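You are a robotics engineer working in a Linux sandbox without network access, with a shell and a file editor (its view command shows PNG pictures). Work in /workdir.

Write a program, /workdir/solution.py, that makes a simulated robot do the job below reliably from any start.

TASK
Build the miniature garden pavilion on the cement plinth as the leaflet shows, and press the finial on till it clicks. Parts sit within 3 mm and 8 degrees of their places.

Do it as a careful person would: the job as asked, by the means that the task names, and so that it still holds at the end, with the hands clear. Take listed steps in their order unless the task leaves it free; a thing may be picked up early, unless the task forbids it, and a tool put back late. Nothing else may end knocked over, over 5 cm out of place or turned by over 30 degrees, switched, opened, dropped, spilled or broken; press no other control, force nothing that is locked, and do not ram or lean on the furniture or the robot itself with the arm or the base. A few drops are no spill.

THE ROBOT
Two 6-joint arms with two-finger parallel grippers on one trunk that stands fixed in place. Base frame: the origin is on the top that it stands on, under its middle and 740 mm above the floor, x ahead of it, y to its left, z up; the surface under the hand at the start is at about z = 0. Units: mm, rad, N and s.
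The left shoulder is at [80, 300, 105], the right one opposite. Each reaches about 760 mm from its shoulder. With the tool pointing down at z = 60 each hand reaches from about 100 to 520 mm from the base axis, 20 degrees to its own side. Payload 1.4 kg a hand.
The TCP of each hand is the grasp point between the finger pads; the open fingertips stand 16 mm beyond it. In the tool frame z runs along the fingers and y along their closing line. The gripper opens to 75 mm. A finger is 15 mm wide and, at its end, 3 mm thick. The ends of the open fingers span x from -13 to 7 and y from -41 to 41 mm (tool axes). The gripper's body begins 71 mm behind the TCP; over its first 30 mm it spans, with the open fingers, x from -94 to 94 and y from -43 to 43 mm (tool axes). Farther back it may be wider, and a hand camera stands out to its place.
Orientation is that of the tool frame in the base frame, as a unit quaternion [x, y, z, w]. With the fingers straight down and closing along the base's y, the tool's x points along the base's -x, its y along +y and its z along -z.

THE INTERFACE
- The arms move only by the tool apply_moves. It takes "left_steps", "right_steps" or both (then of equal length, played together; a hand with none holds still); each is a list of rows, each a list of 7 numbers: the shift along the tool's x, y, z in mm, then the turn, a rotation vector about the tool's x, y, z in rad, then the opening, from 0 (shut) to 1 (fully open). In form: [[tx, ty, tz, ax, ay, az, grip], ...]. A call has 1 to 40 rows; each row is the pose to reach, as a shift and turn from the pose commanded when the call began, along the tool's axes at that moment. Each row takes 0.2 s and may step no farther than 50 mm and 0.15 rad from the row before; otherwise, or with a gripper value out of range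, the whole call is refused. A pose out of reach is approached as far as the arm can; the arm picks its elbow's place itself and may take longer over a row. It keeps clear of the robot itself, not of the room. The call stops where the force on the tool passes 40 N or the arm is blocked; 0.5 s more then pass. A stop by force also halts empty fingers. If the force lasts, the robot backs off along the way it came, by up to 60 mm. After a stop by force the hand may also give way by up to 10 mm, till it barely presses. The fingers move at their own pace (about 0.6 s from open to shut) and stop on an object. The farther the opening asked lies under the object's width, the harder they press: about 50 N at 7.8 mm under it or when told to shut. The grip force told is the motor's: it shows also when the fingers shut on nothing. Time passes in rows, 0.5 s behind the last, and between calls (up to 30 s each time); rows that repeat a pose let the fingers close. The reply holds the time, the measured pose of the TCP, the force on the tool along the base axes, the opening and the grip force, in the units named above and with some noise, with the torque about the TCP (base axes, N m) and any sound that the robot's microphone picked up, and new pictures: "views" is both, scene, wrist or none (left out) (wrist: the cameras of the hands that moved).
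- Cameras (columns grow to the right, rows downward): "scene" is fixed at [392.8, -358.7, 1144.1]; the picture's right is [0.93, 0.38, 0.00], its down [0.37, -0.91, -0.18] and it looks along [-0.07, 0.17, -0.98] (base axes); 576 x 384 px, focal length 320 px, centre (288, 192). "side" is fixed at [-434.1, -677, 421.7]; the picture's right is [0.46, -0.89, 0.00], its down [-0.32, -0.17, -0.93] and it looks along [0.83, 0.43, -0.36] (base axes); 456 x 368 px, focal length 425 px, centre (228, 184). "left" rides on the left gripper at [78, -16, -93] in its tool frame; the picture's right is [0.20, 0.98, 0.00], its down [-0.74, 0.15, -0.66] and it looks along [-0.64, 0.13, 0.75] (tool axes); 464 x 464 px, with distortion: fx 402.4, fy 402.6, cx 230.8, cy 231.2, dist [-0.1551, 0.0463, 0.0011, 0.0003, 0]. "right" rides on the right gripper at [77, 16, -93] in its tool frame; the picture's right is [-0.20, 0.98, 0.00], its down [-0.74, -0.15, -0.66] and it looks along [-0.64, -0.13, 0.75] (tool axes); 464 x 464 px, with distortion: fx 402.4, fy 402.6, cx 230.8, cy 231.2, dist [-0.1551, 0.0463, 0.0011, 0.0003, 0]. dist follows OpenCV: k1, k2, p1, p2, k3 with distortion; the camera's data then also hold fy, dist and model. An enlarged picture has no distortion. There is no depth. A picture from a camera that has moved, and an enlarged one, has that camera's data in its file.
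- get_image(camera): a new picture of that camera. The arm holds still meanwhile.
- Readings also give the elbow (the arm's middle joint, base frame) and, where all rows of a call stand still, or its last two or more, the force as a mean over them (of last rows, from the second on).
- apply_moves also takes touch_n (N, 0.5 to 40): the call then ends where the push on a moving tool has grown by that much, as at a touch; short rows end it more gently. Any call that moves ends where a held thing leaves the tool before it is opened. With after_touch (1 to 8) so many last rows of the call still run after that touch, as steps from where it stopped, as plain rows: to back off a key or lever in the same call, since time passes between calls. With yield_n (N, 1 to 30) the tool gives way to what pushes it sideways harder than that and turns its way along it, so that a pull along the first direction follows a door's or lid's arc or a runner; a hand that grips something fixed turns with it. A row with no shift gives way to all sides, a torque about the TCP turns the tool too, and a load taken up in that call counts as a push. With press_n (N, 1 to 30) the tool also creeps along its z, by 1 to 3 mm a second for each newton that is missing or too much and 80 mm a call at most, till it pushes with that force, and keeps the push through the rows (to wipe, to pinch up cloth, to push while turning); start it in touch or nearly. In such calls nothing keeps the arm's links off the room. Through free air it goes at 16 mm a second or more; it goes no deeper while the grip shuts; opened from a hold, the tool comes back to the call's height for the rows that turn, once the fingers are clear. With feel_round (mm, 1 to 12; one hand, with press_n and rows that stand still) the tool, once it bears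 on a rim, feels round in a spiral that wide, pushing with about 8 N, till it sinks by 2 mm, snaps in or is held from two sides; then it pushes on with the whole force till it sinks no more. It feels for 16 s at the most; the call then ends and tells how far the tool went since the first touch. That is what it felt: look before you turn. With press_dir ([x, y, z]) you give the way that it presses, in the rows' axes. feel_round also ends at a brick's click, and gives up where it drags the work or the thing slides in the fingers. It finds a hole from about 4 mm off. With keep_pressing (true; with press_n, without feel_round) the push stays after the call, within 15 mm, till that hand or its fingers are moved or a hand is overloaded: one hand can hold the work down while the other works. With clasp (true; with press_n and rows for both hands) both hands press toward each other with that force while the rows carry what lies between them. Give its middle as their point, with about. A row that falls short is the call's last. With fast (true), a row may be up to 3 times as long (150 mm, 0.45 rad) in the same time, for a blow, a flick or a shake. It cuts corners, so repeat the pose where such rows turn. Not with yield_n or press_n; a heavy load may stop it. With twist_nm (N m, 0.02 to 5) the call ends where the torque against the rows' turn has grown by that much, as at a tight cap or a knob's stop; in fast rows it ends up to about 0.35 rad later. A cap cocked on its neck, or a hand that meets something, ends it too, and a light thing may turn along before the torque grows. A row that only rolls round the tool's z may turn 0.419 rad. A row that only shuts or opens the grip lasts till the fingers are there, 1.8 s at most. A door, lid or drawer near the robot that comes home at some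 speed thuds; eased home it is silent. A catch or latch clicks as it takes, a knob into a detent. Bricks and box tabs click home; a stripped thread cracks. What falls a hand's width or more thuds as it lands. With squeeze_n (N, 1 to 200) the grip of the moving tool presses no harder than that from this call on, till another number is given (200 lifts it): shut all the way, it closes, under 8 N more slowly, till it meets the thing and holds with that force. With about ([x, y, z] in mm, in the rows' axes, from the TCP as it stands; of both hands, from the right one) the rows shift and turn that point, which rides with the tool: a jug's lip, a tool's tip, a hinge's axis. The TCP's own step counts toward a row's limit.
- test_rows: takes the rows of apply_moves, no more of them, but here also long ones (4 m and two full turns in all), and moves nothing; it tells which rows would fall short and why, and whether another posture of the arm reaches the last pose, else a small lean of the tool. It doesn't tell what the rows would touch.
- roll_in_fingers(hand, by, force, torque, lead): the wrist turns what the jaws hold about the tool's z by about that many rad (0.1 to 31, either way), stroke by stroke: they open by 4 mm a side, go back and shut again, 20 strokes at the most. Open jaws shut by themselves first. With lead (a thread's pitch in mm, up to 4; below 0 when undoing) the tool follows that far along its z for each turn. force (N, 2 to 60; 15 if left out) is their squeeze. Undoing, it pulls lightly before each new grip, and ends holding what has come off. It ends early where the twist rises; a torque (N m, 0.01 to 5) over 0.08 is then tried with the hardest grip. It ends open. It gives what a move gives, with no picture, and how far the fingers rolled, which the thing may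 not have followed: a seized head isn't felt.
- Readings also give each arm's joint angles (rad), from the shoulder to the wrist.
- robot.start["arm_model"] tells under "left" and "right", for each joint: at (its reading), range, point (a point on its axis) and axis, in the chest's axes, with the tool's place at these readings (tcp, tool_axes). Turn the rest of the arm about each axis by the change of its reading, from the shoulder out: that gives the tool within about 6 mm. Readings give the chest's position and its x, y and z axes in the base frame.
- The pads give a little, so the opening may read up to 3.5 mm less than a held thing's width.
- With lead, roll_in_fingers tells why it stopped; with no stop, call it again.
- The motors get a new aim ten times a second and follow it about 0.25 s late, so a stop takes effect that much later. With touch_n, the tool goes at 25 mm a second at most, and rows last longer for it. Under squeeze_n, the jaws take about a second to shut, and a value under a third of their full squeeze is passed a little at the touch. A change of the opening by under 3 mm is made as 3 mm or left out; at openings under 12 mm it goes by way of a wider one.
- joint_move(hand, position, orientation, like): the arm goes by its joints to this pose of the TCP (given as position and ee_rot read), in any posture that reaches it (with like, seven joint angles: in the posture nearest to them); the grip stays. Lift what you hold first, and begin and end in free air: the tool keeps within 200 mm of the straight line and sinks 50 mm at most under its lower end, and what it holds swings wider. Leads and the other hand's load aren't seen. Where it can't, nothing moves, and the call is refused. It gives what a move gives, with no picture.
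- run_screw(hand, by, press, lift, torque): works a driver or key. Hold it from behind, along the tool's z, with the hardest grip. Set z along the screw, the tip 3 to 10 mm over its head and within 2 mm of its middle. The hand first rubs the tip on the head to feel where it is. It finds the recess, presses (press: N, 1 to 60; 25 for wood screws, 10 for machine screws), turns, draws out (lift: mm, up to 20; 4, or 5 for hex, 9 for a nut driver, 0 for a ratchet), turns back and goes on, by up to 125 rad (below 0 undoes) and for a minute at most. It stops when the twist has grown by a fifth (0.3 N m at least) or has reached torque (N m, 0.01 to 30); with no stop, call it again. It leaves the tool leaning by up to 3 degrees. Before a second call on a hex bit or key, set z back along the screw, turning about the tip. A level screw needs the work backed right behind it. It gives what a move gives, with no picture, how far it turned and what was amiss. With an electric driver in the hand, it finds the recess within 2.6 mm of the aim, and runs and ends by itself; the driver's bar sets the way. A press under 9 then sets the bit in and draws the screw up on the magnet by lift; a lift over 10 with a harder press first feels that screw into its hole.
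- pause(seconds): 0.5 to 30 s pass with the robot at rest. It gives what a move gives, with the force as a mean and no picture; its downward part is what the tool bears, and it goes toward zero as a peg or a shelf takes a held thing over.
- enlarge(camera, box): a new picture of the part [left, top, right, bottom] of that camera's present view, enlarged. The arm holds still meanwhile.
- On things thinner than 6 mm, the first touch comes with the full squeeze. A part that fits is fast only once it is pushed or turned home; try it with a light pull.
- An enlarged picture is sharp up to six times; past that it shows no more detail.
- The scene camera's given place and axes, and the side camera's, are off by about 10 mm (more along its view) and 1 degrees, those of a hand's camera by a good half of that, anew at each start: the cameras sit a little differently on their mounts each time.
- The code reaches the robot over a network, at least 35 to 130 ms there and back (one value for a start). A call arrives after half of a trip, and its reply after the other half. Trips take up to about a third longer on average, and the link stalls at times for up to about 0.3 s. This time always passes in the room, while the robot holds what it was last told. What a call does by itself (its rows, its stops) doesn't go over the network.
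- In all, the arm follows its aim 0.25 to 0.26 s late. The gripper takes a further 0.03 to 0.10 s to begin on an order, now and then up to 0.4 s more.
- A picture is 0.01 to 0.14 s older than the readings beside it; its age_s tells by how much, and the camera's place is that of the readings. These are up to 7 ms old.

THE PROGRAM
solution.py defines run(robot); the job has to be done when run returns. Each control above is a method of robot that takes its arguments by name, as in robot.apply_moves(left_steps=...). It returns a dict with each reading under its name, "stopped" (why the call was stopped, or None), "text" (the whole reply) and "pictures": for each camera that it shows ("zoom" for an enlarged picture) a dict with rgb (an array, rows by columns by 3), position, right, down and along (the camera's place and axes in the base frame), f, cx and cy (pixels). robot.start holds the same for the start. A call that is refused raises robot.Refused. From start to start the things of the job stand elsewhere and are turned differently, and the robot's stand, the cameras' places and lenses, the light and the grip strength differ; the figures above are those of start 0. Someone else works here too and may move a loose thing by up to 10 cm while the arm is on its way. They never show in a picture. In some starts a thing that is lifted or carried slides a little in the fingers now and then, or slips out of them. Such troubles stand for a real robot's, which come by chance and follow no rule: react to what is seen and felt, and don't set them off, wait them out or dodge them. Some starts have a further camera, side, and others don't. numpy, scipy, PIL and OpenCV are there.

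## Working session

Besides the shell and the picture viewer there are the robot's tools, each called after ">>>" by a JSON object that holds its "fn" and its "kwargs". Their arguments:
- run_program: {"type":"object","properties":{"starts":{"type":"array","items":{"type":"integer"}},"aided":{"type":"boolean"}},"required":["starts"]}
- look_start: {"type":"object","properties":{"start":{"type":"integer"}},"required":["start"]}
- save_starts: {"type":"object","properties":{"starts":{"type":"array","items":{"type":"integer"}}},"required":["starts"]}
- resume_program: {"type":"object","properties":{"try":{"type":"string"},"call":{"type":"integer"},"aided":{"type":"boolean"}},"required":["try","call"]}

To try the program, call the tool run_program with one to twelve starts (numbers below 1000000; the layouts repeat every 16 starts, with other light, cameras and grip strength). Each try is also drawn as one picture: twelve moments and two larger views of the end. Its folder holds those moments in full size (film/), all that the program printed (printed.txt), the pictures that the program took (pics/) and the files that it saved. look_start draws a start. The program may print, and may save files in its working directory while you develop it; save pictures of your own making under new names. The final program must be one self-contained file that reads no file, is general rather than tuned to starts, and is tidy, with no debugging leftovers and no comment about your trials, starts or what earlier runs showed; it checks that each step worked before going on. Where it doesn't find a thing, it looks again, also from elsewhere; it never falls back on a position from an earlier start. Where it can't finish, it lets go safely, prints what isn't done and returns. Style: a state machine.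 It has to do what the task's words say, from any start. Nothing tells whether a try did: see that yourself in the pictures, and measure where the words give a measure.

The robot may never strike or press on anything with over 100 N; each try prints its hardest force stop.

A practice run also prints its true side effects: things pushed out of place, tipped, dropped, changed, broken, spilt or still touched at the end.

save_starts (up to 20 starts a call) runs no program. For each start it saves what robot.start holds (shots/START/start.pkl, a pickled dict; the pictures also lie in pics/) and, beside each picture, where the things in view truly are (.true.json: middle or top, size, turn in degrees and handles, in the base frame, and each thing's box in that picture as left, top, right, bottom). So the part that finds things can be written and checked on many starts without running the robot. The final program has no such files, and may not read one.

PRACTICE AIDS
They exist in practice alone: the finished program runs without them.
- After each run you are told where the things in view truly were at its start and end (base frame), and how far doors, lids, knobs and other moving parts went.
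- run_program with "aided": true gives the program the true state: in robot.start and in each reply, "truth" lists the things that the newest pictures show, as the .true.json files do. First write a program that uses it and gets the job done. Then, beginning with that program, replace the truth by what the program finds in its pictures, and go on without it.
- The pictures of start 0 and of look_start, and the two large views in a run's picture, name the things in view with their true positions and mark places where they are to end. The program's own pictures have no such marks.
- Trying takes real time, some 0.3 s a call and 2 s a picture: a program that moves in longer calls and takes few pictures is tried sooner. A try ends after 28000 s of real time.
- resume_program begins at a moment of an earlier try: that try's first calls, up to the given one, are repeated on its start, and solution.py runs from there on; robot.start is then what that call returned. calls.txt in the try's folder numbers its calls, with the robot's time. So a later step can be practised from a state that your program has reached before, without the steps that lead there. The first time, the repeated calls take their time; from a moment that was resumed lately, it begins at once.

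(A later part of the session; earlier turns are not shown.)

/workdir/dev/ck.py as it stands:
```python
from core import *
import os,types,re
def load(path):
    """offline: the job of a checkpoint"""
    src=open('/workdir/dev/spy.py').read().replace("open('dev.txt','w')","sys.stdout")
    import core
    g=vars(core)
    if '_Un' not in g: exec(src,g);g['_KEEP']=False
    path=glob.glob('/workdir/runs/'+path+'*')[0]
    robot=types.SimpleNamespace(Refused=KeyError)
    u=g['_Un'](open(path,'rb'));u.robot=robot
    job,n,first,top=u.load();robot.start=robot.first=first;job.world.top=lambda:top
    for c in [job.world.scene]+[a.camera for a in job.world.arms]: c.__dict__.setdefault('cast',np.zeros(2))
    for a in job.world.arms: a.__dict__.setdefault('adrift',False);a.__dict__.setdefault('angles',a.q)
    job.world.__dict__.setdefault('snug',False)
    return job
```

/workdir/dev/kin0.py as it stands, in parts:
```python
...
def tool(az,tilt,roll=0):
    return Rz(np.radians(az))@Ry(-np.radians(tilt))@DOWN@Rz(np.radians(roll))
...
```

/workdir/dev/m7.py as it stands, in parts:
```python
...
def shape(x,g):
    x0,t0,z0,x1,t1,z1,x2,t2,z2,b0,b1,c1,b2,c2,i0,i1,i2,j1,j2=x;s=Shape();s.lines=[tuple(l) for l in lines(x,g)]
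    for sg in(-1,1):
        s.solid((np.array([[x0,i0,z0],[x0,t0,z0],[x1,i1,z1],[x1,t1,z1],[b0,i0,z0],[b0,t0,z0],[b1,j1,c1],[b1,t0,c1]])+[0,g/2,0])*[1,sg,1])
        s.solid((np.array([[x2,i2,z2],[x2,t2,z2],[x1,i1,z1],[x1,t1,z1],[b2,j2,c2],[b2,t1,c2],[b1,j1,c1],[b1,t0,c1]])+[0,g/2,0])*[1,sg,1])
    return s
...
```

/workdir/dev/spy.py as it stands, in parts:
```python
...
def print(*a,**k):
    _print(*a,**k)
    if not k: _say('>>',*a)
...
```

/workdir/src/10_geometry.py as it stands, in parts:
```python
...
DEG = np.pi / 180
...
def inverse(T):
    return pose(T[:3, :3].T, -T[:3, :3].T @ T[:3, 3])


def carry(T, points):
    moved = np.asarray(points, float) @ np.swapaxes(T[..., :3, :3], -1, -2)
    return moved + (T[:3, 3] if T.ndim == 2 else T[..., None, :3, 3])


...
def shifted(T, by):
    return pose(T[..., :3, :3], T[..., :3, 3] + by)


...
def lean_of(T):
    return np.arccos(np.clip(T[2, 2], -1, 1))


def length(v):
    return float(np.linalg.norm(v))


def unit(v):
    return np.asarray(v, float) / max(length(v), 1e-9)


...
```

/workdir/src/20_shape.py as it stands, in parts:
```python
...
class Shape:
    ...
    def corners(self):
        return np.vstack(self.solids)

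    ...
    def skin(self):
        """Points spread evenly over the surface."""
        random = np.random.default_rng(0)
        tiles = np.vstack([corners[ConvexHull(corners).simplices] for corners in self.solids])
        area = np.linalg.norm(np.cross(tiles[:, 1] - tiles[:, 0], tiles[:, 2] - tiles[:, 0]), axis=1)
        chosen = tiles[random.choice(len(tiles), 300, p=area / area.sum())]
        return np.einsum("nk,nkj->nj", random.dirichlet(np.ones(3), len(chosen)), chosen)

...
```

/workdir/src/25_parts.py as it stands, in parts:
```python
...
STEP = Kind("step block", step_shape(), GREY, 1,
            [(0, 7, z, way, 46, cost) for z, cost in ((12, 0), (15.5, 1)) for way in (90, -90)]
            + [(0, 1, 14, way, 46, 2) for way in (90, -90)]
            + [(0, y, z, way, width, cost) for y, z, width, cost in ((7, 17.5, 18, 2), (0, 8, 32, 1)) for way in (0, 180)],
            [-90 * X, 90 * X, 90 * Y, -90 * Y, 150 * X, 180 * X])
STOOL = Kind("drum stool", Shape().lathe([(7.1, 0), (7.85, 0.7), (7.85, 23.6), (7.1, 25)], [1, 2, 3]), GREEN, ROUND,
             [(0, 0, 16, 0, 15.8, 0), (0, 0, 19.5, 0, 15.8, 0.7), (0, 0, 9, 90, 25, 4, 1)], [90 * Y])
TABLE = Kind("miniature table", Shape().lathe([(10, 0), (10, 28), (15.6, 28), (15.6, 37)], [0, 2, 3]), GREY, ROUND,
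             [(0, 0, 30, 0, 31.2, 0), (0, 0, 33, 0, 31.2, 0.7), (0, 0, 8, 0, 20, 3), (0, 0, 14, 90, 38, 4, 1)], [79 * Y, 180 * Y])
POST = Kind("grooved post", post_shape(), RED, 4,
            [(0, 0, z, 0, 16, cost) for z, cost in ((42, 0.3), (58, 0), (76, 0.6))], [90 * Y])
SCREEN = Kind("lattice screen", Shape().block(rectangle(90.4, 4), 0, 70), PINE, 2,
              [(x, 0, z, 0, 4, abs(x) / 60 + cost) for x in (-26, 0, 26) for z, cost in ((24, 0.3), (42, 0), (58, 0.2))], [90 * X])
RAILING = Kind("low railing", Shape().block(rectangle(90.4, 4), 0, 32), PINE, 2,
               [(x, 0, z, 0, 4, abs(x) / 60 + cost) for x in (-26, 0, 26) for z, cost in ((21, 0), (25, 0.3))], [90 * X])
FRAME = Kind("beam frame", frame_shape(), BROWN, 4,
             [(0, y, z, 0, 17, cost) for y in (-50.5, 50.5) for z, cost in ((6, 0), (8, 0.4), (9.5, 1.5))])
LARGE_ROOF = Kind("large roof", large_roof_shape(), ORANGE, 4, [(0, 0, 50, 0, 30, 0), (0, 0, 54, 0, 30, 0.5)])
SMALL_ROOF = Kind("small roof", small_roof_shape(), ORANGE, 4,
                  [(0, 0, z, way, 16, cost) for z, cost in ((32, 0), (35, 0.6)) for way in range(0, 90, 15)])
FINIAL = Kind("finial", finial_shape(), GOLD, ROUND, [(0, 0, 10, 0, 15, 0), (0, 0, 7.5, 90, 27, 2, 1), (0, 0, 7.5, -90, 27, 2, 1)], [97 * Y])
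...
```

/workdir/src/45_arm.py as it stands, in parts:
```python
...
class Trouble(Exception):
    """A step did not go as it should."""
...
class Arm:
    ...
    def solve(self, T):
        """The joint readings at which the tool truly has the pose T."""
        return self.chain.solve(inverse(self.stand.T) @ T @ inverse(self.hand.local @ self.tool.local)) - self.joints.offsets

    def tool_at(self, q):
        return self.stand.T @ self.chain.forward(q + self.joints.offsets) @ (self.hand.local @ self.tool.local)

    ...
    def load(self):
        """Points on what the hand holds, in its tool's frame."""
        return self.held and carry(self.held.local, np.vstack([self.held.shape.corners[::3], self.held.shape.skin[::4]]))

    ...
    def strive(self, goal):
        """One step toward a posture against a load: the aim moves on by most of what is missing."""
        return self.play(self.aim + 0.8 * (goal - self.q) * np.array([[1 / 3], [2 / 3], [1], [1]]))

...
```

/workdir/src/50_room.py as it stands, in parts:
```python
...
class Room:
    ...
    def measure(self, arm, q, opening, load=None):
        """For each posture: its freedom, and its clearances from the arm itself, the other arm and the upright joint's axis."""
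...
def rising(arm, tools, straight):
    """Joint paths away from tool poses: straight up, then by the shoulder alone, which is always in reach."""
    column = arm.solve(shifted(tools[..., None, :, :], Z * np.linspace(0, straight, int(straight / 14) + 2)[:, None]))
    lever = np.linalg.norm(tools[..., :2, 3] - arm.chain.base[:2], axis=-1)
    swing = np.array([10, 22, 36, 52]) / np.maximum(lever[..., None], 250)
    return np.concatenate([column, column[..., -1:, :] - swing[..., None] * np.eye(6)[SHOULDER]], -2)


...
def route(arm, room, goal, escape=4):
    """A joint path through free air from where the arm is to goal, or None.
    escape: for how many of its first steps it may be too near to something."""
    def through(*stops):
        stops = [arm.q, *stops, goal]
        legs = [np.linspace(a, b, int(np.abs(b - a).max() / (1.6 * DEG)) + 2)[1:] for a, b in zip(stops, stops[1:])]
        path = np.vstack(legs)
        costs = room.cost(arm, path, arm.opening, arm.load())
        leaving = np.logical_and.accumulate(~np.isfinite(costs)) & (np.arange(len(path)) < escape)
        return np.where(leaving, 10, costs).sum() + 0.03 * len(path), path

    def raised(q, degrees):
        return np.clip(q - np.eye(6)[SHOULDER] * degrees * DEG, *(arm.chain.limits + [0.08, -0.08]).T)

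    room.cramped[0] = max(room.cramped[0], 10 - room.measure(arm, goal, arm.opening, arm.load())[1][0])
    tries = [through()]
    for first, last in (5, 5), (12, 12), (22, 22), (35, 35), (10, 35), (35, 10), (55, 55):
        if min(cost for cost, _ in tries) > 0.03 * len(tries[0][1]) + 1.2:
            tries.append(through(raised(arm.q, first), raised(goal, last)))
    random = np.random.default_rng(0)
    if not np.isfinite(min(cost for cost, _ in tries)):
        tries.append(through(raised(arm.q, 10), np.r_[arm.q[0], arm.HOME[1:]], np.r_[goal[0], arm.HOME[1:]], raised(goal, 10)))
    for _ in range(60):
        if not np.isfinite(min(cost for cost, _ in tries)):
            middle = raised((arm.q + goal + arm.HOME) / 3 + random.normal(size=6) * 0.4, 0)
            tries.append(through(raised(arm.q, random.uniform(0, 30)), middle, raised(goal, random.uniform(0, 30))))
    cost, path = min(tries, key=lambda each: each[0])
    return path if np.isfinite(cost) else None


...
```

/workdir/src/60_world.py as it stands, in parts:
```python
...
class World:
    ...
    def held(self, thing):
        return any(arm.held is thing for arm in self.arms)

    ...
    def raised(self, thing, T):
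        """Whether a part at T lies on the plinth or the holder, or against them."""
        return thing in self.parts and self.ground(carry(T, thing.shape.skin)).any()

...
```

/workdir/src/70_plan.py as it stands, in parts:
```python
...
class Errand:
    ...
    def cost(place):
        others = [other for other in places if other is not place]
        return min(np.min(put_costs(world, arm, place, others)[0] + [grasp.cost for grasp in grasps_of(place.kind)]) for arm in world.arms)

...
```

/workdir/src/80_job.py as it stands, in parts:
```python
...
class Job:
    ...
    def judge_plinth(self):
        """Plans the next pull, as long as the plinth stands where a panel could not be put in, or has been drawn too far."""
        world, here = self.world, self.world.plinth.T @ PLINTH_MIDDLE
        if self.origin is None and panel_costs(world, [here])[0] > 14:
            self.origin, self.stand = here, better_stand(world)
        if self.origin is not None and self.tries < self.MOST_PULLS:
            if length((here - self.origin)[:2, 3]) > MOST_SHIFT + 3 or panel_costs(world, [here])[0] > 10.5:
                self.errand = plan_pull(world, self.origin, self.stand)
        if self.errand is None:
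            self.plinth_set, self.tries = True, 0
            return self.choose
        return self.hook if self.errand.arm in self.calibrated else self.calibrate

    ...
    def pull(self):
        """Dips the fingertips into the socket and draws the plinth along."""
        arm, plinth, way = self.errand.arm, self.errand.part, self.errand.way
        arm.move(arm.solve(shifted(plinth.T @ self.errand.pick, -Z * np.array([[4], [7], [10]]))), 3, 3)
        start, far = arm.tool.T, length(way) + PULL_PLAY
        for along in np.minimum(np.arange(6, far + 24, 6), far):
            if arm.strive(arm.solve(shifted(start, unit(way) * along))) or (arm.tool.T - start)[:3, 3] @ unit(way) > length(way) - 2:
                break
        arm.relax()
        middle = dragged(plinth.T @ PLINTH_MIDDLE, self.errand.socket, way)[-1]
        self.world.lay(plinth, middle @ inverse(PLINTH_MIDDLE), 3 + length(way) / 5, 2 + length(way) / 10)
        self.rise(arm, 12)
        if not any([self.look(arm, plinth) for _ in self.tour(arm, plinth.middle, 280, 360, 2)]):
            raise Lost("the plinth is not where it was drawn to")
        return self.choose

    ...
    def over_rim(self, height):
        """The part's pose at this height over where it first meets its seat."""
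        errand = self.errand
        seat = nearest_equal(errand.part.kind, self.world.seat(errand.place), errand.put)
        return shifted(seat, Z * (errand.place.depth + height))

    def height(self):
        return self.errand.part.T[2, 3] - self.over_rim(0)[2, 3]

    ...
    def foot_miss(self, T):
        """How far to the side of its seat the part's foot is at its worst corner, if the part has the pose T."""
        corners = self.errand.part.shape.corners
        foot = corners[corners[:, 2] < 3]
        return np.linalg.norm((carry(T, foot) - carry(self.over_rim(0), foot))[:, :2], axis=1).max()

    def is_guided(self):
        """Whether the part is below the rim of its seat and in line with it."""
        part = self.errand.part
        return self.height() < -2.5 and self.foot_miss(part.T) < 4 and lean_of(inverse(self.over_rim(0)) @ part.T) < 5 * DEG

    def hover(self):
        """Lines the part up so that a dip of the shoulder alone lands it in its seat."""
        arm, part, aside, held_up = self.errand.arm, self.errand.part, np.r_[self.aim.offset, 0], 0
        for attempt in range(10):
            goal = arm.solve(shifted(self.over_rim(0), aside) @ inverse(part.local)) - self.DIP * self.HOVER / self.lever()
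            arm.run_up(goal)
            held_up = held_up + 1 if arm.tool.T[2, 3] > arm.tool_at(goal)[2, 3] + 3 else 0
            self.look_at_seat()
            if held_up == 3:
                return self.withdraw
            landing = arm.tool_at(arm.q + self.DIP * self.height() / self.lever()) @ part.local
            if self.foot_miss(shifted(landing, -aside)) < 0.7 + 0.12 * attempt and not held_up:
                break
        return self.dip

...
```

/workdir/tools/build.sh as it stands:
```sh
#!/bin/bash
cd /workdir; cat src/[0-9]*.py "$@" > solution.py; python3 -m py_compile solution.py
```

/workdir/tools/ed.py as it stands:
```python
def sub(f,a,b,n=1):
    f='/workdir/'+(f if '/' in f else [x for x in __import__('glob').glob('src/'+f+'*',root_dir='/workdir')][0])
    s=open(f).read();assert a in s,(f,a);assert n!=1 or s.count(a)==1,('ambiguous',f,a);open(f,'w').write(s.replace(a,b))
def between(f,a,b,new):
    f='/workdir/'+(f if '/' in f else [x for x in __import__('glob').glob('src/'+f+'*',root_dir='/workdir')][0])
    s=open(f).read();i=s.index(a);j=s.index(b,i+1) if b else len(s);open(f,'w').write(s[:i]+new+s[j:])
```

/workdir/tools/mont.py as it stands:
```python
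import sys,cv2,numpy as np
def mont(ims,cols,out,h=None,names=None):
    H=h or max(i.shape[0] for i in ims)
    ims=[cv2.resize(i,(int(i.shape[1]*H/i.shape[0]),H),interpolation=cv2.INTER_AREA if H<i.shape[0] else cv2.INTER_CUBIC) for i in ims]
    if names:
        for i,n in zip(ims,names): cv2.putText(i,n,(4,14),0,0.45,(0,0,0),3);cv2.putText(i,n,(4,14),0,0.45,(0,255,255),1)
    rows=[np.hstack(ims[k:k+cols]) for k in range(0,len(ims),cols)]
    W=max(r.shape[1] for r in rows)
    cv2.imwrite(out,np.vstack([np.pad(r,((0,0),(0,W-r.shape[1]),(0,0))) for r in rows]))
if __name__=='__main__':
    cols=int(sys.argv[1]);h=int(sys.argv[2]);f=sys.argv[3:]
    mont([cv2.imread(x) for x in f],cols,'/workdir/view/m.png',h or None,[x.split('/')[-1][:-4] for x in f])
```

View /workdir/view/m.png

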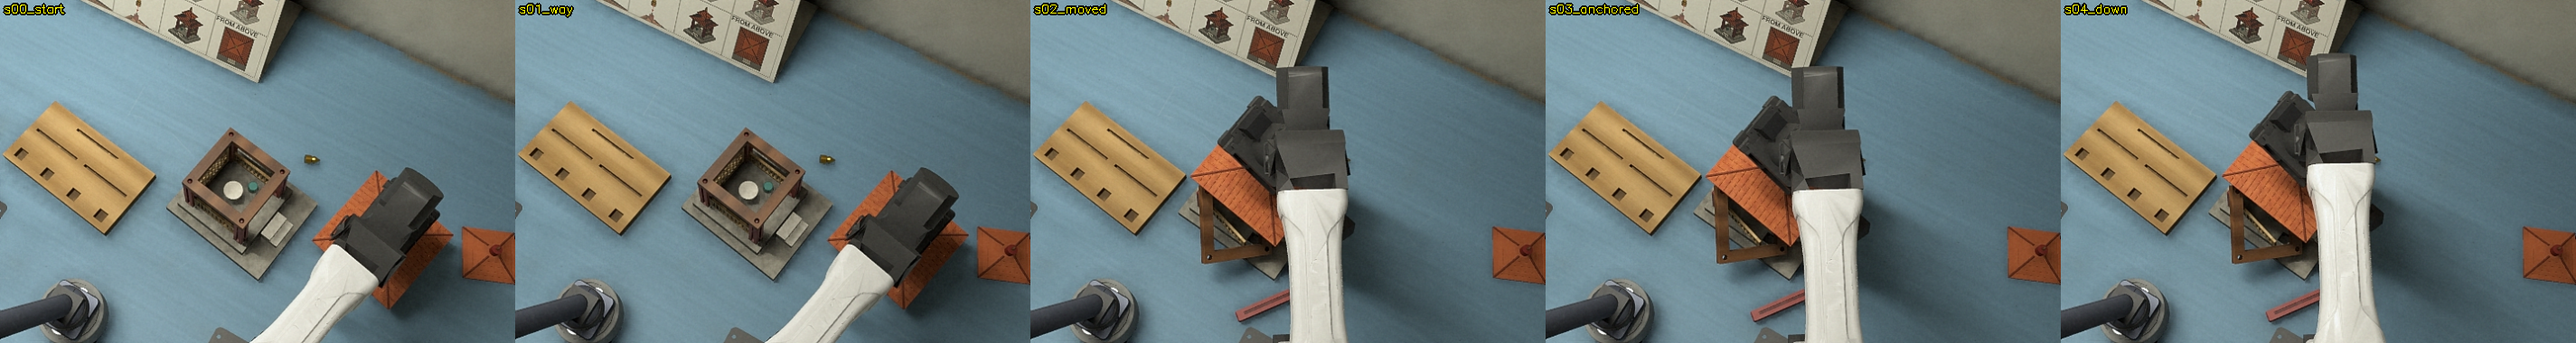

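```bash
cd /workdir && tools/build.sh && cat dev/core.py | head -20 && cat > dev/t_clear.py <<'E'
from ck import *
job=load('048_start132/ck0848')
arm,part=job.errand.arm,job.errand.part;w=job.world
goal=rising(arm, job.over_rim(5) @ inverse(part.local), 5)[-1]
room=w.room(arm,now=True)
path=route(arm,room,goal,4)
lines=np.array(part.shape.lines);dense=np.linspace(lines[:,0],lines[:,1],40).reshape(-1,3)
print(len(arm.load()),len(part.shape.corners),len(part.shape.skin))
print(np.round(np.vstack([part.shape.corners[::3]]),0))
fr=[p for p in w.parts if p.kind is FRAME][0]
fl=np.array(fr.shape.lines);fd=carry(fr.T,np.linspace(fl[:,0],fl[:,1],30).reshape(-1,3))
from scipy.spatial import cKDTree
t=cKDTree(fd)
for q in path[10:30]:
    P=carry(arm.tool_at(q)@part.local,dense);d,i=t.query(P);k=d.argmin()
    print(np.round(d[k],1),np.round(P[k]-fd[i[k]],1),np.round(dense[k]),room.measure(arm,q,arm.opening,arm.load())[0],round(lean_of(arm.tool_at(q)@part.local)/DEG))
E
cd dev && python3 t_clear.py
```

```text
import glob,sys,pickle,json,time
sys.path.insert(0,'/workdir/tools')
from mont import mont
for _f in sorted(glob.glob('/workdir/src/[0-9]*.py')):
    exec(compile(open(_f).read(),_f,'exec'))
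def draw(sights,scale=1,view=None,crop=None,colour=(0,255,0)):
    v=view or sights[0].view
    im=cv2.resize(v.rgb[:,:,::-1].copy(),None,fx=scale,fy=scale,interpolation=cv2.INTER_AREA if scale<1 else cv2.INTER_CUBIC);P=[]
    for s in sights:
        s=Sight(s.view,s.shape,s.T,s.covariance,s.beside,s.before);s.sample(3/scale)
        for p in ((s.pixels()+.5)*scale-.5): im[int(np.clip(round(p[1]),0,im.shape[0]-1)),int(np.clip(round(p[0]),0,im.shape[1]-1))]=colour;P.append(p)
    if crop is not None and P:
        P=np.array(P);c=(P.min(0)+P.max(0))/2;h=np.ptp(P,axis=0).max()/2+crop;im=cv2.getRectSubPix(im,(int(2*h),int(2*h)),tuple(map(float,c)))
    return im
94 56 300
[[-41. -41.   2.]
 [-41.  41.   2.]
 [ 41.  41.   8.]
 [ 40. -40.   0.]
 [-40. -40.   2.]
 [-40.  40.   2.]
 [ 78.  78.   8.]
 [ 78. -78.  12.]
 [-78. -78.  12.]
 [-78.  78.  12.]
 [ 45.  45.  22.]
 [ 45. -45.  22.]
 [-15. -15.  41.]
 [-15.  15.  41.]
 [ 15.  15.  41.]
 [ 15. -15.  63.]
 [-14. -14.  63.]
 [-14.  14.  63.]
 [ 14.  14.  64.]]
41.2 [  5.1 -40.9  -0.6] [10. 78. 12.] 4 12
33.0 [  4.5 -32.7  -0.1] [14. 78. 12.] 4 12
24.6 [  7.5 -23.4  -0. ] [22. 78. 12.] 4 12
16.0 [  2.6 -15.8   0.2] [22. 78. 12.] 4 11
7.4 [ 2.  -7.1  0.5] [26. 78.  8.] 4 11
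4.1 [ 0.6 -0.4  4.1] [26. 78.  8.] 4 11
5.6 [ 0.4 -0.7  5.5] [14. 78.  8.] 3 11
7.5 [ 0.7 -2.5  7. ] [ 2. 78.  8.] 3 11
9.8 [ 0.7 -2.9  9.3] [-6. 78.  8.] 3 11
12.4 [ 0.3 -1.3 12.4] [-10.  78.   8.] 4 11
15.2 [ 1.  -3.3 14.8] [-18.  78.   8.] 4 12
18.1 [ 1.1 -3.  17.9] [-22.  78.   8.] 4 12
21.2 [-1.4 -5.9 20.3] [-30.  78.   8.] 4 12
24.4 [-0.6 -6.6 23.5] [-34.  78.   8.] 4 12
27.6 [-1.1 -4.1 27.2] [-34.  78.   8.] 4 12
30.9 [ 0.1 -5.5 30.4] [-38.  78.   8.] 4 12
34.3 [-2.3 -6.7 33.5] [-42.  78.   8.] 4 12
37.7 [-2.4 -4.8 37.3] [-42.  78.   8.] 4 13
41.2 [-4.3 -6.4 40.4] [-46.  78.   8.] 4 13
45.1 [-8.1 -4.2 44.2] [-46.  78.   8.] 4 13
```

```bash
cd /workdir && cat src/20_shape.py; grep -n "load()" src/*.py | cut -c1-120
```

```text
# ----------------------------------------------------------------------------
# Shapes: convex solids that fill space, and the edges that a camera sees.
# ----------------------------------------------------------------------------

def rectangle(width, depth, x=0.0, y=0.0):
    return np.array([[-1, -1], [1, -1], [1, 1], [-1, 1]]) * [width / 2, depth / 2] + [x, y]


def square(width, x=0.0, y=0.0):
    return rectangle(width, width, x, y)


def circle(radius, x=0.0, y=0.0, n=32):
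    a = np.arange(n) * 2 * np.pi / n
    return np.c_[x + radius * np.cos(a), y + radius * np.sin(a)]


def at_height(outline, z):
    return np.c_[outline, np.full(len(outline), float(z))]


class Shape:
    def __init__(self):
        self.solids, self.lines, self.flanks = [], [], []

    def solid(self, *corners):
        self.solids.append(np.vstack(corners).astype(float))
        return self

    def stroke(self, points):
        self.lines += list(zip(points, points[1:]))
        return self

    def rim(self, outline, z):
        return self.stroke(at_height(np.vstack([outline, outline[:1]]), z))

    def loft(self, low, z0, high, z1, foot=True, top=True, sides=True):
        A, B = at_height(low, z0), at_height(high, z1)
        for outline, z in [(low, z0)] * foot + [(high, z1)] * top:
            self.rim(outline, z)
        self.lines += list(zip(A, B)) * sides
        return self.solid(A, B)

    def block(self, outline, z0, z1, **edges):
        return self.loft(outline, z0, outline, z1, **edges)

    def filler(self, outline, z0, z1):
        return self.block(outline, z0, z1, foot=False, top=False, sides=False)

    def lathe(self, profile, rims):
        """A body turned about z, from (radius, height) pairs; rims: the pairs that show as circles."""
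        for (r0, z0), (r1, z1) in zip(profile, profile[1:]):
            if z1 > z0:
                self.solid(at_height(circle(r0, n=16), z0), at_height(circle(r1, n=16), z1))
                self.flanks.append((r0, z0, r1, z1))
        for k in rims:
            self.rim(circle(profile[k][0]), profile[k][1])
        return self

    @cached_property
    def corners(self):
        return np.vstack(self.solids)

    @cached_property
    def middle(self):
        return (self.corners.min(0) + self.corners.max(0)) / 2

    @cached_property
    def radius(self):
        return np.linalg.norm(self.corners - self.middle, axis=1).max()

    @cached_property
    def faces(self):
        """Each solid's face planes."""
        planes = [ConvexHull(corners).equations for corners in self.solids]
        return [p[np.unique(p.round(3), axis=0, return_index=True)[1]] for p in planes]

    @cached_property
    def _packed(self):
        return np.vstack(self.faces), np.cumsum([0] + [len(f) for f in self.faces[:-1]])

    @cached_property
    def skin(self):
        """Points spread evenly over the surface."""
        random = np.random.default_rng(0)
        tiles = np.vstack([corners[ConvexHull(corners).simplices] for corners in self.solids])
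        area = np.linalg.norm(np.cross(tiles[:, 1] - tiles[:, 0], tiles[:, 2] - tiles[:, 0]), axis=1)
        chosen = tiles[random.choice(len(tiles), 300, p=area / area.sum())]
        return np.einsum("nk,nkj->nj", random.dirichlet(np.ones(3), len(chosen)), chosen)

    def resting(self, R):
        """The pose in which it is turned by R and touches the level ground, with its middle over the origin."""
        return pose(R, -np.r_[(R @ self.middle)[:2], (self.corners @ R[2]).min()])

    def edges(self, eye):
        """The fixed edges, and the outlines of round flanks as seen from eye."""
        lines = list(self.lines)
        away, bearing = max(np.hypot(*eye[:2]), 1e-6), np.arctan2(eye[1], eye[0])
        for r0, z0, r1, z1 in self.flanks:
            cosine = (r0 + (r1 - r0) / (z1 - z0) * (eye[2] - z0)) / away
            for side in (-1, 1) if abs(cosine) < 1 else ():
                a = bearing + side * np.arccos(cosine)
                lines.append(([r0 * np.cos(a), r0 * np.sin(a), z0], [r1 * np.cos(a), r1 * np.sin(a), z1]))
        return np.array(lines, float).reshape(-1, 2, 3)

    def hides(self, points, eye, grow=-0.12):
        planes, first = self._packed
        out = points @ planes[:, :3].T + planes[:, 3] - grow
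        rate = (eye - points) @ planes[:, :3].T + 1e-12
        cross = -out / rate
        enter = np.maximum.reduceat(np.where(rate < 0, cross, 0), first, axis=1)
        leave = np.minimum.reduceat(np.where(rate > 0, cross, 1), first, axis=1)
        return (np.maximum(enter, 0) < np.minimum(leave, 1)).any(1)


class Balls:
    """Something that only ever hides other things."""

    def __init__(self, centres, radius):
        self.centres, self.radius = centres, radius

    def hides(self, points, eye, grow=0.0):
        rays, to = points - eye, self.centres - eye
        share = np.clip(rays @ to.T / (rays ** 2).sum(1)[:, None], 0, 1)
        return (np.linalg.norm(rays[:, None] * share[..., None] - to, axis=2) < self.radius + grow).any(1)
src/50_room.py:101:        costs = room.cost(arm, path, arm.opening, arm.load())
src/50_room.py:108:    room.cramped[0] = max(room.cramped[0], 10 - room.measure(arm, goal, arm.opening, arm.load())[1][0
src/60_world.py:80:            room.cramped = np.maximum(10 - room.measure(arm, arm.q, arm.opening, arm.load())[1], 0)
src/80_job.py:136:        fit &= np.isfinite(arm.chain.strain(postures)) & (self.world.room(arm, now=True).cost(arm, pos
src/80_job.py:571:            self.rise(arm, 5 * (world.room(arm).measure(arm, column, arm.opening, arm.load())[0] == 0)
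```

```bash
cd /workdir && PYTHONPATH=tools python3 - <<'E'
from ed import *
sub('20','''    def resting(self, R):''','''    @cached_property
    def outline(self):
        """Points on the surface, so close along the edges that no other thing fits between them."""
        edges = [np.linspace(a, b, int(length(b - a) / 12) + 1, endpoint=False) for a, b in self.lines]
        return np.vstack([*edges, self.corners[::3], self.skin[::8]])

    def resting(self, R):''')
sub('45','np.vstack([self.held.shape.corners[::3], self.held.shape.skin[::4]]))','self.held.shape.outline)')
sub('50','''    escape: for how many of its first steps it may be too near to something."""''','''    It prefers one that is free even if the arm sags. escape: for how many of its first steps it may be too near to something."""''')
sub('50','''        costs = room.cost(arm, path, arm.opening, arm.load())
''','''        costs, sagged = room.cost(arm, np.array([path, raised(path, -3)]), arm.opening, arm.load())
''')
sub('50','return np.where(leaving, 10, costs).sum() + 0.03 * len(path), path','return (np.where(leaving, 10, costs) + np.minimum(sagged, 1) + 0.03).sum(), path')
sub('80','''        if self.errand is None:
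            raise Trouble(f"neither''','''        if self.errand is None:
            for part in parts:
                part.known = not part.astray
            raise Trouble(f"neither''')
E
cd dev && cat >> t_clear.py <<'E'
t0=time.time();route(arm,room,goal,4);print('route s',time.time()-t0,len(path))
print([(k.name,len(k.shape.outline)) for k in (STEP,STOOL,TABLE,POST,SCREEN,RAILING,FRAME,LARGE_ROOF,SMALL_ROOF,FINIAL)])
E
python3 t_clear.py | tail -22
```

```text
85.1 [-14.1 -83.9   0.2] [-78.  78.  12.] 4 26
85.2 [-12.5 -84.2   2.3] [-78.  78.   8.] 4 27
85.1 [-10.7 -84.4  -0.4] [-78.  78.  12.] 4 29
85.1 [-13.2 -84.1   1.8] [-78.  78.   8.] 4 30
81.4 [ -9.8 -80.7   4.5] [-78.  78.   8.] 4 30
78.0 [-10.5 -76.9   7.2] [-78.  78.   8.] 4 30
75.0 [-11.2 -73.5  10. ] [-78.  78.   8.] 4 29
72.3 [ -9.  -69.8  16.8] [-70.  78.   8.] 4 29
69.9 [-10.3 -65.7  21.6] [-66.  78.   8.] 4 29
67.8 [ -8.1 -61.1  28.3] [-58.  78.   8.] 4 29
66.1 [ -8.9 -57.6  31.1] [-58.  78.   8.] 4 29
64.9 [ -6.3 -53.6  35.9] [-54.  78.   8.] 4 29
64.1 [ -7.2 -50.4  38.9] [-54.  78.   8.] 4 28
63.7 [ -8.2 -47.4  41.8] [-54.  78.   8.] 4 28
63.8 [ -5.1 -45.2  44.8] [-54.  78.   8.] 4 28
64.3 [ -6.  -42.6  47.8] [-54.  78.   8.] 4 28
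65.2 [ -6.1 -42.5  49.1] [-58.  78.   8.] 4 28
66.4 [ -6.9 -40.5  52.2] [-58.  78.   8.] 4 28
67.9 [ -3.6 -39.3  55.3] [-58.  78.   8.] 4 28
69.6 [ -4.4 -37.6  58.4] [-58.  78.   8.] 4 28
route s 0.04753446578979492 60
[('step block', 90), ('drum stool', 166), ('miniature table', 156), ('grooved post', 222), ('lattice screen', 101), ('low railing', 89), ('beam frame', 273), ('large roof', 225), ('small roof', 208), ('finial', 177)]
```

```bash
cd /workdir && grep -n "errand low\|  dip ->\|  sink ->\|hover ->\|watcher\|>> " runs/048_start139/dev.txt | sed -n '/lattice screen is in/,/low railing is in/p' | cut -c1-150; echo; sed -n '/\[press\]/,$p' runs/048_start134/dev.txt | grep -v "v[0-9]" | cut -c1-170 | head -70; echo;  sed -n '/\[judge_plinth\]/,/errand grooved/p' runs/048_start128/dev.txt | grep -v "runup\|picture moved" | cut -c1-150 | grep "plinth\|strive\|\[" | head -90
```

```text
760: 616 >> The lattice screen is in its place.
763: 621   errand low railing right tilt 50 hold (0.0 0.0 25.0) cost 9.2 drop 15 place (50.0 0.0 30.0)
796: 640   watcher (-279 272 45) own (-65 -125 12)
808: 643   hover ->dip call=593 (-0.6 -0.1 2.8 0.1 -0.7 0.0) F(-6.1 1.2 -1.6) runups 1 aim (0.0 0.0)
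821: 647   dip ->sink call=597 (-3.6 1.0 -16.0 2.1 1.1 -0.0) F(-5.5 1.0 -2.9) 
853: 660   sink ->withdraw call=606 (4.0 -0.8 -58.4 -0.5 -1.4 0.4) F(2.0 -0.9 6.2) 
897: 679   hover ->dip call=619 (-0.5 0.6 4.1 -0.3 -0.2 -0.0) F(-5.2 1.4 -2.6) runups 3 aim (-1.0 0.5)
909: 681   dip ->sink call=622 (-0.5 1.0 -6.0 1.1 0.2 0.3) F(-5.5 1.2 -2.1) 
951: 700   sink ->withdraw call=634 (3.6 -1.9 -58.6 -1.1 -1.3 0.2) F(1.3 -0.2 7.2) 
973: 713   hover ->dip call=641 (-2.2 0.7 6.1 -0.5 -0.4 -0.1) F(-6.9 1.3 -2.2) runups 1 aim (-1.8 0.8)
987: 719   dip ->withdraw call=647 (0.1 -0.8 -0.1 -0.2 -0.2 0.2) F(-4.1 1.7 6.7) 
1031: 737   hover ->dip call=661 (-2.1 2.0 4.6 -0.7 -0.2 0.1) F(-6.1 1.4 -2.6) runups 3 aim (-2.0 1.2)
1045: 743   dip ->withdraw call=667 (-0.5 1.1 -0.3 -0.0 0.1 0.4) F(-0.7 0.3 7.6) 
1046: 746 >> withdraw: the low railing does not go into its place
1058: 767   errand low railing right tilt 50 hold (0.0 0.0 25.0) cost 19.5 drop 30 place (50.0 0.0 30.0)
1080: 782   watcher (-303 214 55) own (-64 -125 13)
1104: 789   hover ->dip call=702 (-0.6 -0.1 5.2 -0.2 -0.2 -0.2) F(-5.5 1.9 -2.6) runups 2 aim (0.0 0.0)
1117: 792   dip ->sink call=706 (-1.9 -0.1 -13.2 1.4 1.2 -0.0) F(-1.6 -0.3 0.9) 
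1139: 800   sink ->release call=712 (0.2 -0.7 -51.6 -0.9 -0.1 0.2) F(0.4 0.3 2.2) 
1151: 804 >> The low railing is in its place.

 919 [press] t=1313 call=1056 rss 450
 921      lean (-0.0 -0.0 -2.0) lag (0.1 -0.2 -0.4 0.2 0.1 0.1) tool (301.0 -62.5 225.6) F(-0.6 0.0 -0.3)
 922      lean (-0.0 -0.0 -4.0) lag (-0.0 0.2 0.2 1.6 0.1 0.1) tool (300.7 -62.1 225.6) F(0.7 -0.1 1.0)
 923      lean (-0.0 -0.0 -6.0) lag (-0.0 0.5 1.0 2.8 -0.1 0.2) tool (301.2 -62.5 225.5) F(-0.6 0.8 2.3)
 924      lean (-0.0 -0.0 -8.0) lag (-0.0 1.0 1.6 4.2 -0.1 0.2) tool (301.6 -62.6 225.3) F(0.0 0.3 5.8)
 926      lean (-0.0 -0.0 -10.0) lag (-0.1 1.2 2.3 5.5 -0.3 0.3) tool (302.0 -62.4 225.5) F(-1.3 0.2 6.8)
 927      lean (-0.0 -0.0 -12.0) lag (-0.0 1.6 2.8 7.2 -0.4 0.4) tool (303.1 -62.4 225.5) F(-1.1 0.6 9.1)
 928      lean (-0.0 -0.0 -14.0) lag (-0.1 1.9 3.4 8.7 -0.6 0.6) tool (303.0 -61.7 225.4) F(-1.0 -0.6 9.6)
 930      lean (-0.0 -0.0 -16.0) lag (-0.1 2.2 3.6 10.6 -0.6 0.7) tool (303.7 -61.3 223.1) F(-0.4 -1.0 11.0)
 931      lean (-0.0 -0.0 -18.0) lag (-0.1 2.5 4.1 12.0 -0.9 0.7) tool (303.6 -62.1 222.0) F(-0.8 0.5 11.0)
 932      lean (-0.0 -0.0 -20.0) lag (-0.1 3.0 4.4 13.8 -1.0 0.7) tool (303.9 -61.7 221.9) F(-1.2 -0.5 13.8)
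 934   !! apply_moves stopped in row 3 (right hand): the arm was blocked (hand on something outside); the commanded pose is now the measured one {}
 936   grip 26 25.5
 936 [check] t=1331 call=1070 rss 450
 938   checked (1.0 1.4 0.4 -0.2 -0.1 44.5) at (309.5 -55.1 225.3)
 938 [choose] t=1331 call=1072 rss 450
 938   errand finial left tilt 40 hold (0.0 0.0 18.5) cost 2.5 drop 0.0 place (0.0 0.0 211.5)
 938 [pick] t=1331 call=1072 rss 450
 939   grip 35 34.6
 940      picture moved (2.4 0.7 0.7 0.0 -0.1 0.0)
 941      picture moved (0.8 -0.1 0.1 0.0 0.0 0.1)
 943      runup (-0.25 -0.29 0.88 -0.62 0.24 -0.33) (2.1 1.9 -2.1)
 945      runup (-0.37 -0.19 0.69 -0.29 -0.01 -0.10) (1.8 2.3 -2.3)
 946      runup (-0.15 0.07 -0.19 0.14 -0.08 -0.31) (0.9 0.6 0.4)
 947   around (-0.4 1.2 -0.1 -0.0 -0.0 0.2) runups 3
 948   grip 0 11.7
 948 [press] t=1360 call=1088 rss 450
 949      lean (-0.0 -0.0 -2.0) lag (0.3 0.2 -0.4 0.4 -0.3 0.5) tool (306.4 -48.6 240.0) F(-1.6 0.8 -1.3)
 950      lean (-0.0 -0.0 -4.0) lag (0.2 0.7 0.1 1.3 -0.4 0.4) tool (305.8 -48.8 240.2) F(0.5 -1.1 2.3)
 952      lean (-0.0 -0.0 -6.0) lag (0.2 1.2 0.6 2.1 -0.4 0.4) tool (306.0 -48.8 239.8) F(-0.1 0.7 3.4)
 953      lean (-0.0 -0.0 -8.0) lag (0.4 1.6 1.3 2.8 -0.3 0.4) tool (307.0 -48.1 239.8) F(-0.9 1.0 3.7)
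 954      lean (-0.0 -0.0 -10.0) lag (0.3 2.1 1.7 3.8 -0.2 0.3) tool (306.3 -49.4 239.3) F(0.2 -1.3 8.5)
 956      lean (-0.0 -0.0 -12.0) lag (0.4 2.6 2.3 4.7 -0.2 0.2) tool (307.3 -49.8 239.1) F(0.3 0.0 9.6)
 957      lean (-0.0 -0.0 -14.0) lag (0.4 2.9 3.0 5.5 -0.0 0.1) tool (307.1 -50.8 239.2) F(-0.1 -0.1 13.2)
 958      lean (-0.0 -0.0 -16.0) lag (0.4 3.4 3.4 6.6 0.1 -0.0) tool (307.2 -51.4 239.2) F(-0.5 -0.4 13.5)
 960      lean (-0.0 -0.0 -18.0) lag (0.4 4.1 3.5 8.0 0.3 -0.1) tool (307.2 -51.2 239.2) F(-1.5 1.8 15.8)
 961   SOUND ['heard: snap']
 961   !! apply_moves None {'heard': 'snap'}
 967   grip 24 23.7
 968 [check] t=1382 call=1104 rss 450
 969 >> The finial is in its place.
 969   checked (0.9 1.6 -0.6 -0.1 0.0 -0.0) at (310.2 -54.3 224.4)
 969 [choose] t=1382 call=1105 rss 450
 969 [put_away] t=1382 call=1105 rss 450
 970 [report] t=1387 call=1106 rss 450
 970 >> The pavilion is built, and the finial has clicked on.
 970 END 1106 calls 1 tries rss 450

 280 [judge_plinth] t=400 call=241 rss 452
 341   plinth (0.0 0.0 0.0 0.0 0.0 0.0) goal (1.8 -16.9 0.0 0.0 0.0 -23.0) ('right', '(50.0 65.0 34.0)', '(31.5 -38.9 0.0)', 160)
 341 [hook] t=400 call=241 rss 452
 350     v118 plinth m0.90 n162 s1 (0.5 0.0 -0.1 -0.0 -0.0 -0.0)
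 351     v119 plinth m0.94 n264 s1 (-0.2 0.4 0.3 -0.0 0.0 -0.0)
 353     v120 plinth m0.94 n248 s0 (-0.2 0.1 0.2 -0.0 0.0 0.0)
 354     v121 plinth m0.92 n255 s0 (-0.0 0.1 0.2 -0.0 0.0 0.0)
 356     v122 plinth m0.91 n252 s1 (0.3 -0.0 -0.0 -0.0 0.0 -0.0)
 356 [pull] t=455 call=253 rss 452
 357      strive (-4.0 -2.9 3.5) F(6.4 0.4 2.4)
 358      strive (-8.1 -5.8 3.4) F(6.1 1.8 0.1)
 359      strive (-11.3 -9.1 1.6) F(8.6 2.0 -0.5)
 359      strive (-10.6 -8.9 -2.2) F(8.6 4.1 -1.6)
 360      strive (11.6 4.3 -5.6) F(4.9 1.2 0.6)
 361      strive (10.0 1.0 -5.6) F(4.8 0.7 3.2)
 361      strive (6.6 -2.7 -5.4) F(3.5 1.3 5.2)
 362      strive (3.6 -6.0 -4.7) F(2.1 2.7 6.1)
 363      strive (-0.5 -9.6 -5.1) F(1.2 4.1 8.6)
 363      strive (-6.6 16.1 -0.4) F(0.3 0.1 1.8)
 367     v123 plinth False m0.30 n334 (0.46 0.69)
 369     v124 plinth False m0.40 n343 (0.53 0.48)
 369 >> pull: the plinth is not where it was drawn to
 369 [recover] t=481 call=270 rss 452
 370 [survey] t=485 call=272 rss 452
 379     v126 plinth m0.87 n429 s8 (-22.5 14.3 0.0 -0.1 -0.0 13.1)
 380 [choose] t=498 call=285 rss 452
 380 [judge_plinth] t=498 call=285 rss 452
 385   plinth (2.2 -5.2 -0.0 -0.0 -0.0 -1.8) goal (1.8 -16.9 0.0 0.0 0.0 -23.0) ('right', '(50.0 65.0 34.0)', '(31.5 -38.9 0.0)', 160)
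 385 [hook] t=498 call=285 rss 452
 390     v127 plinth m0.91 n167 s1 (-0.5 0.4 0.1 0.0 0.0 -0.1)
 392     v128 plinth m0.90 n264 s4 (0.8 0.5 0.1 0.0 0.0 -0.1)
 392 [pull] t=522 call=291 rss 452
 393      strive (-4.0 -3.7 5.4) F(5.1 2.7 4.3)
 394      strive (-7.9 -6.8 5.9) F(5.2 3.3 1.9)
 394      strive (-11.4 -10.6 5.5) F(7.7 3.9 -0.2)
 395      strive (-5.6 1.6 1.9) F(7.9 2.9 0.3)
 396      strive (-7.3 -1.5 1.4) F(10.1 2.5 -1.1)
 396      strive (8.4 5.0 -3.4) F(5.1 1.7 1.2)
 397      strive (9.5 3.3 -3.5) F(5.6 1.0 3.6)
 399     v129 plinth m0.86 n322 s4 (-14.0 9.0 0.1 0.1 0.1 8.9)
 401     v130 plinth m0.87 n283 s1 (0.8 0.4 0.1 0.1 -0.0 -0.1)
 401 [choose] t=544 call=305 rss 452
 401 [judge_plinth] t=544 call=305 rss 452
 405   plinth (11.1 -16.5 -0.0 0.0 -0.0 -7.8) goal (1.8 -16.9 0.0 0.0 0.0 -23.0) ('right', '(50.0 65.0 34.0)', '(22.7 -28.0 0.0)', 160)
 405 [hook] t=544 call=305 rss 452
 407     v131 plinth m0.89 n175 s2 (0.9 -0.3 -0.3 -0.1 -0.0 -0.1)
 409     v132 plinth m0.92 n249 s2 (-0.3 0.5 -0.0 0.0 0.1 0.0)
 410     v133 plinth m0.95 n251 s1 (0.2 0.4 -0.2 0.0 0.0 -0.0)
 411     v134 plinth m0.95 n252 s0 (-0.1 0.1 -0.1 0.0 0.0 -0.0)
 413     v135 plinth m0.92 n245 s0 (-0.0 -0.0 0.1 0.0 0.0 0.0)
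 414     v136 plinth m0.94 n248 s1 (0.1 0.1 -0.3 -0.0 0.0 -0.0)
 416     v137 plinth m0.95 n253 s1 (0.1 -0.0 -0.2 0.0 0.0 -0.0)
 416 [pull] t=572 call=320 rss 452
 417      strive (-4.9 -3.3 1.3) F(4.5 0.1 4.6)
 417      strive (-8.9 -7.2 1.9) F(5.5 2.0 3.0)
 418      strive (-12.6 -6.1 2.0) F(7.1 3.3 1.5)
 419      strive (-15.8 -9.4 1.9) F(9.1 4.2 -1.3)
 419      strive (-2.7 1.4 0.9) F(10.7 2.3 -0.3)
 420      strive (-4.6 -1.4 0.2) F(8.8 2.1 -1.3)
 420      strive (-1.5 -1.1 -1.0) F(9.7 3.2 -0.3)
 425     v138 plinth m0.82 n354 s1 (-1.3 -3.7 -0.1 0.1 0.0 2.1)
 426     v139 plinth m0.86 n341 s1 (0.3 0.2 0.2 0.1 -0.0 -0.1)
 426 [choose] t=599 call=337 rss 452
 426 [judge_plinth] t=599 call=337 rss 452
 431   plinth (22.7 -35.7 -0.0 0.0 -0.0 -16.6) goal (1.8 -16.9 0.0 0.0 0.0 -23.0) ('right', '(-50.0 -35.0 34.0)', '(-21.1 11.5 -0.0)', 160)
 431 [hook] t=599 call=337 rss 452
 433     v140 plinth m0.91 n316 s1 (0.4 -0.2 -0.3 -0.0 -0.1 -0.0)
 434     v141 plinth m0.88 n337 s1 (0.3 -0.1 -0.0 0.1 -0.1 -0.1)
 435     v142 plinth m0.85 n349 s1 (-0.3 -0.2 0.1 0.0 0.0 -0.0)
 436     v143 plinth m0.86 n339 s1 (-0.1 -0.3 0.1 0.0 -0.0 -0.0)
 437     v144 plinth m0.86 n336 s0 (-0.2 0.1 -0.1 0.0 0.0 0.0)
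 437 [pull] t=619 call=348 rss 452
 438      strive (1.4 3.9 2.1) F(-2.1 -2.0 2.6)
 439      strive (3.8 8.3 2.1) F(-4.4 -3.5 1.8)
 439      strive (5.5 12.4 2.0) F(-4.3 -5.8 2.0)
 440      strive (7.3 16.1 1.9) F(-4.8 -6.9 2.5)
 440      strive (9.8 20.2 1.7) F(-5.6 -10.8 3.1)
 441      strive (1.9 0.4 1.4) F(-6.3 -9.8 2.8)
 444     v145 plinth m0.86 n385 s0 (1.6 -0.5 0.3 0.1 0.0 -0.2)
 445     v146 plinth m0.85 n304 s1 (-0.7 -0.3 -0.2 0.0 -0.0 0.0)
 445 [choose] t=642 call=363 rss 452
 445 [judge_plinth] t=642 call=363 rss 452
 450   plinth (3.8 -30.2 -0.0 0.0 -0.0 -21.5) goal (1.8 -16.9 0.0 0.0 0.0 -23.0) None
 450 [choose] t=642 call=363 rss 452
```

```bash
cd /workdir && PYTHONPATH=tools python3 - <<'E'
from ed import *
between('80','    def is_guided(self):','    def hover(self):','''    def is_guided(self):
        """Whether the part is below the rim of its seat and in line with it."""
        part, sunk = self.errand.part, -self.height()
        return sunk > 2.5 and self.foot_miss(part.T) < 4 + sunk / 20 and lean_of(inverse(self.over_rim(0)) @ part.T) < 5 * DEG

''')
sub('80','''            if arm.strive(arm.solve(shifted(start, unit(way) * along))) or (arm.tool.T - start)[:3, 3] @ unit(way) > length(way) - 2:
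''','''            stopped = arm.strive(arm.solve(shifted(start, unit(way) * along - 3 * Z)))
            if stopped or (arm.tool.T - start)[:3, 3] @ unit(way) > length(way) - 2:
''')
E
tools/build.sh dev/spy.py
```

```text
(no output)
```

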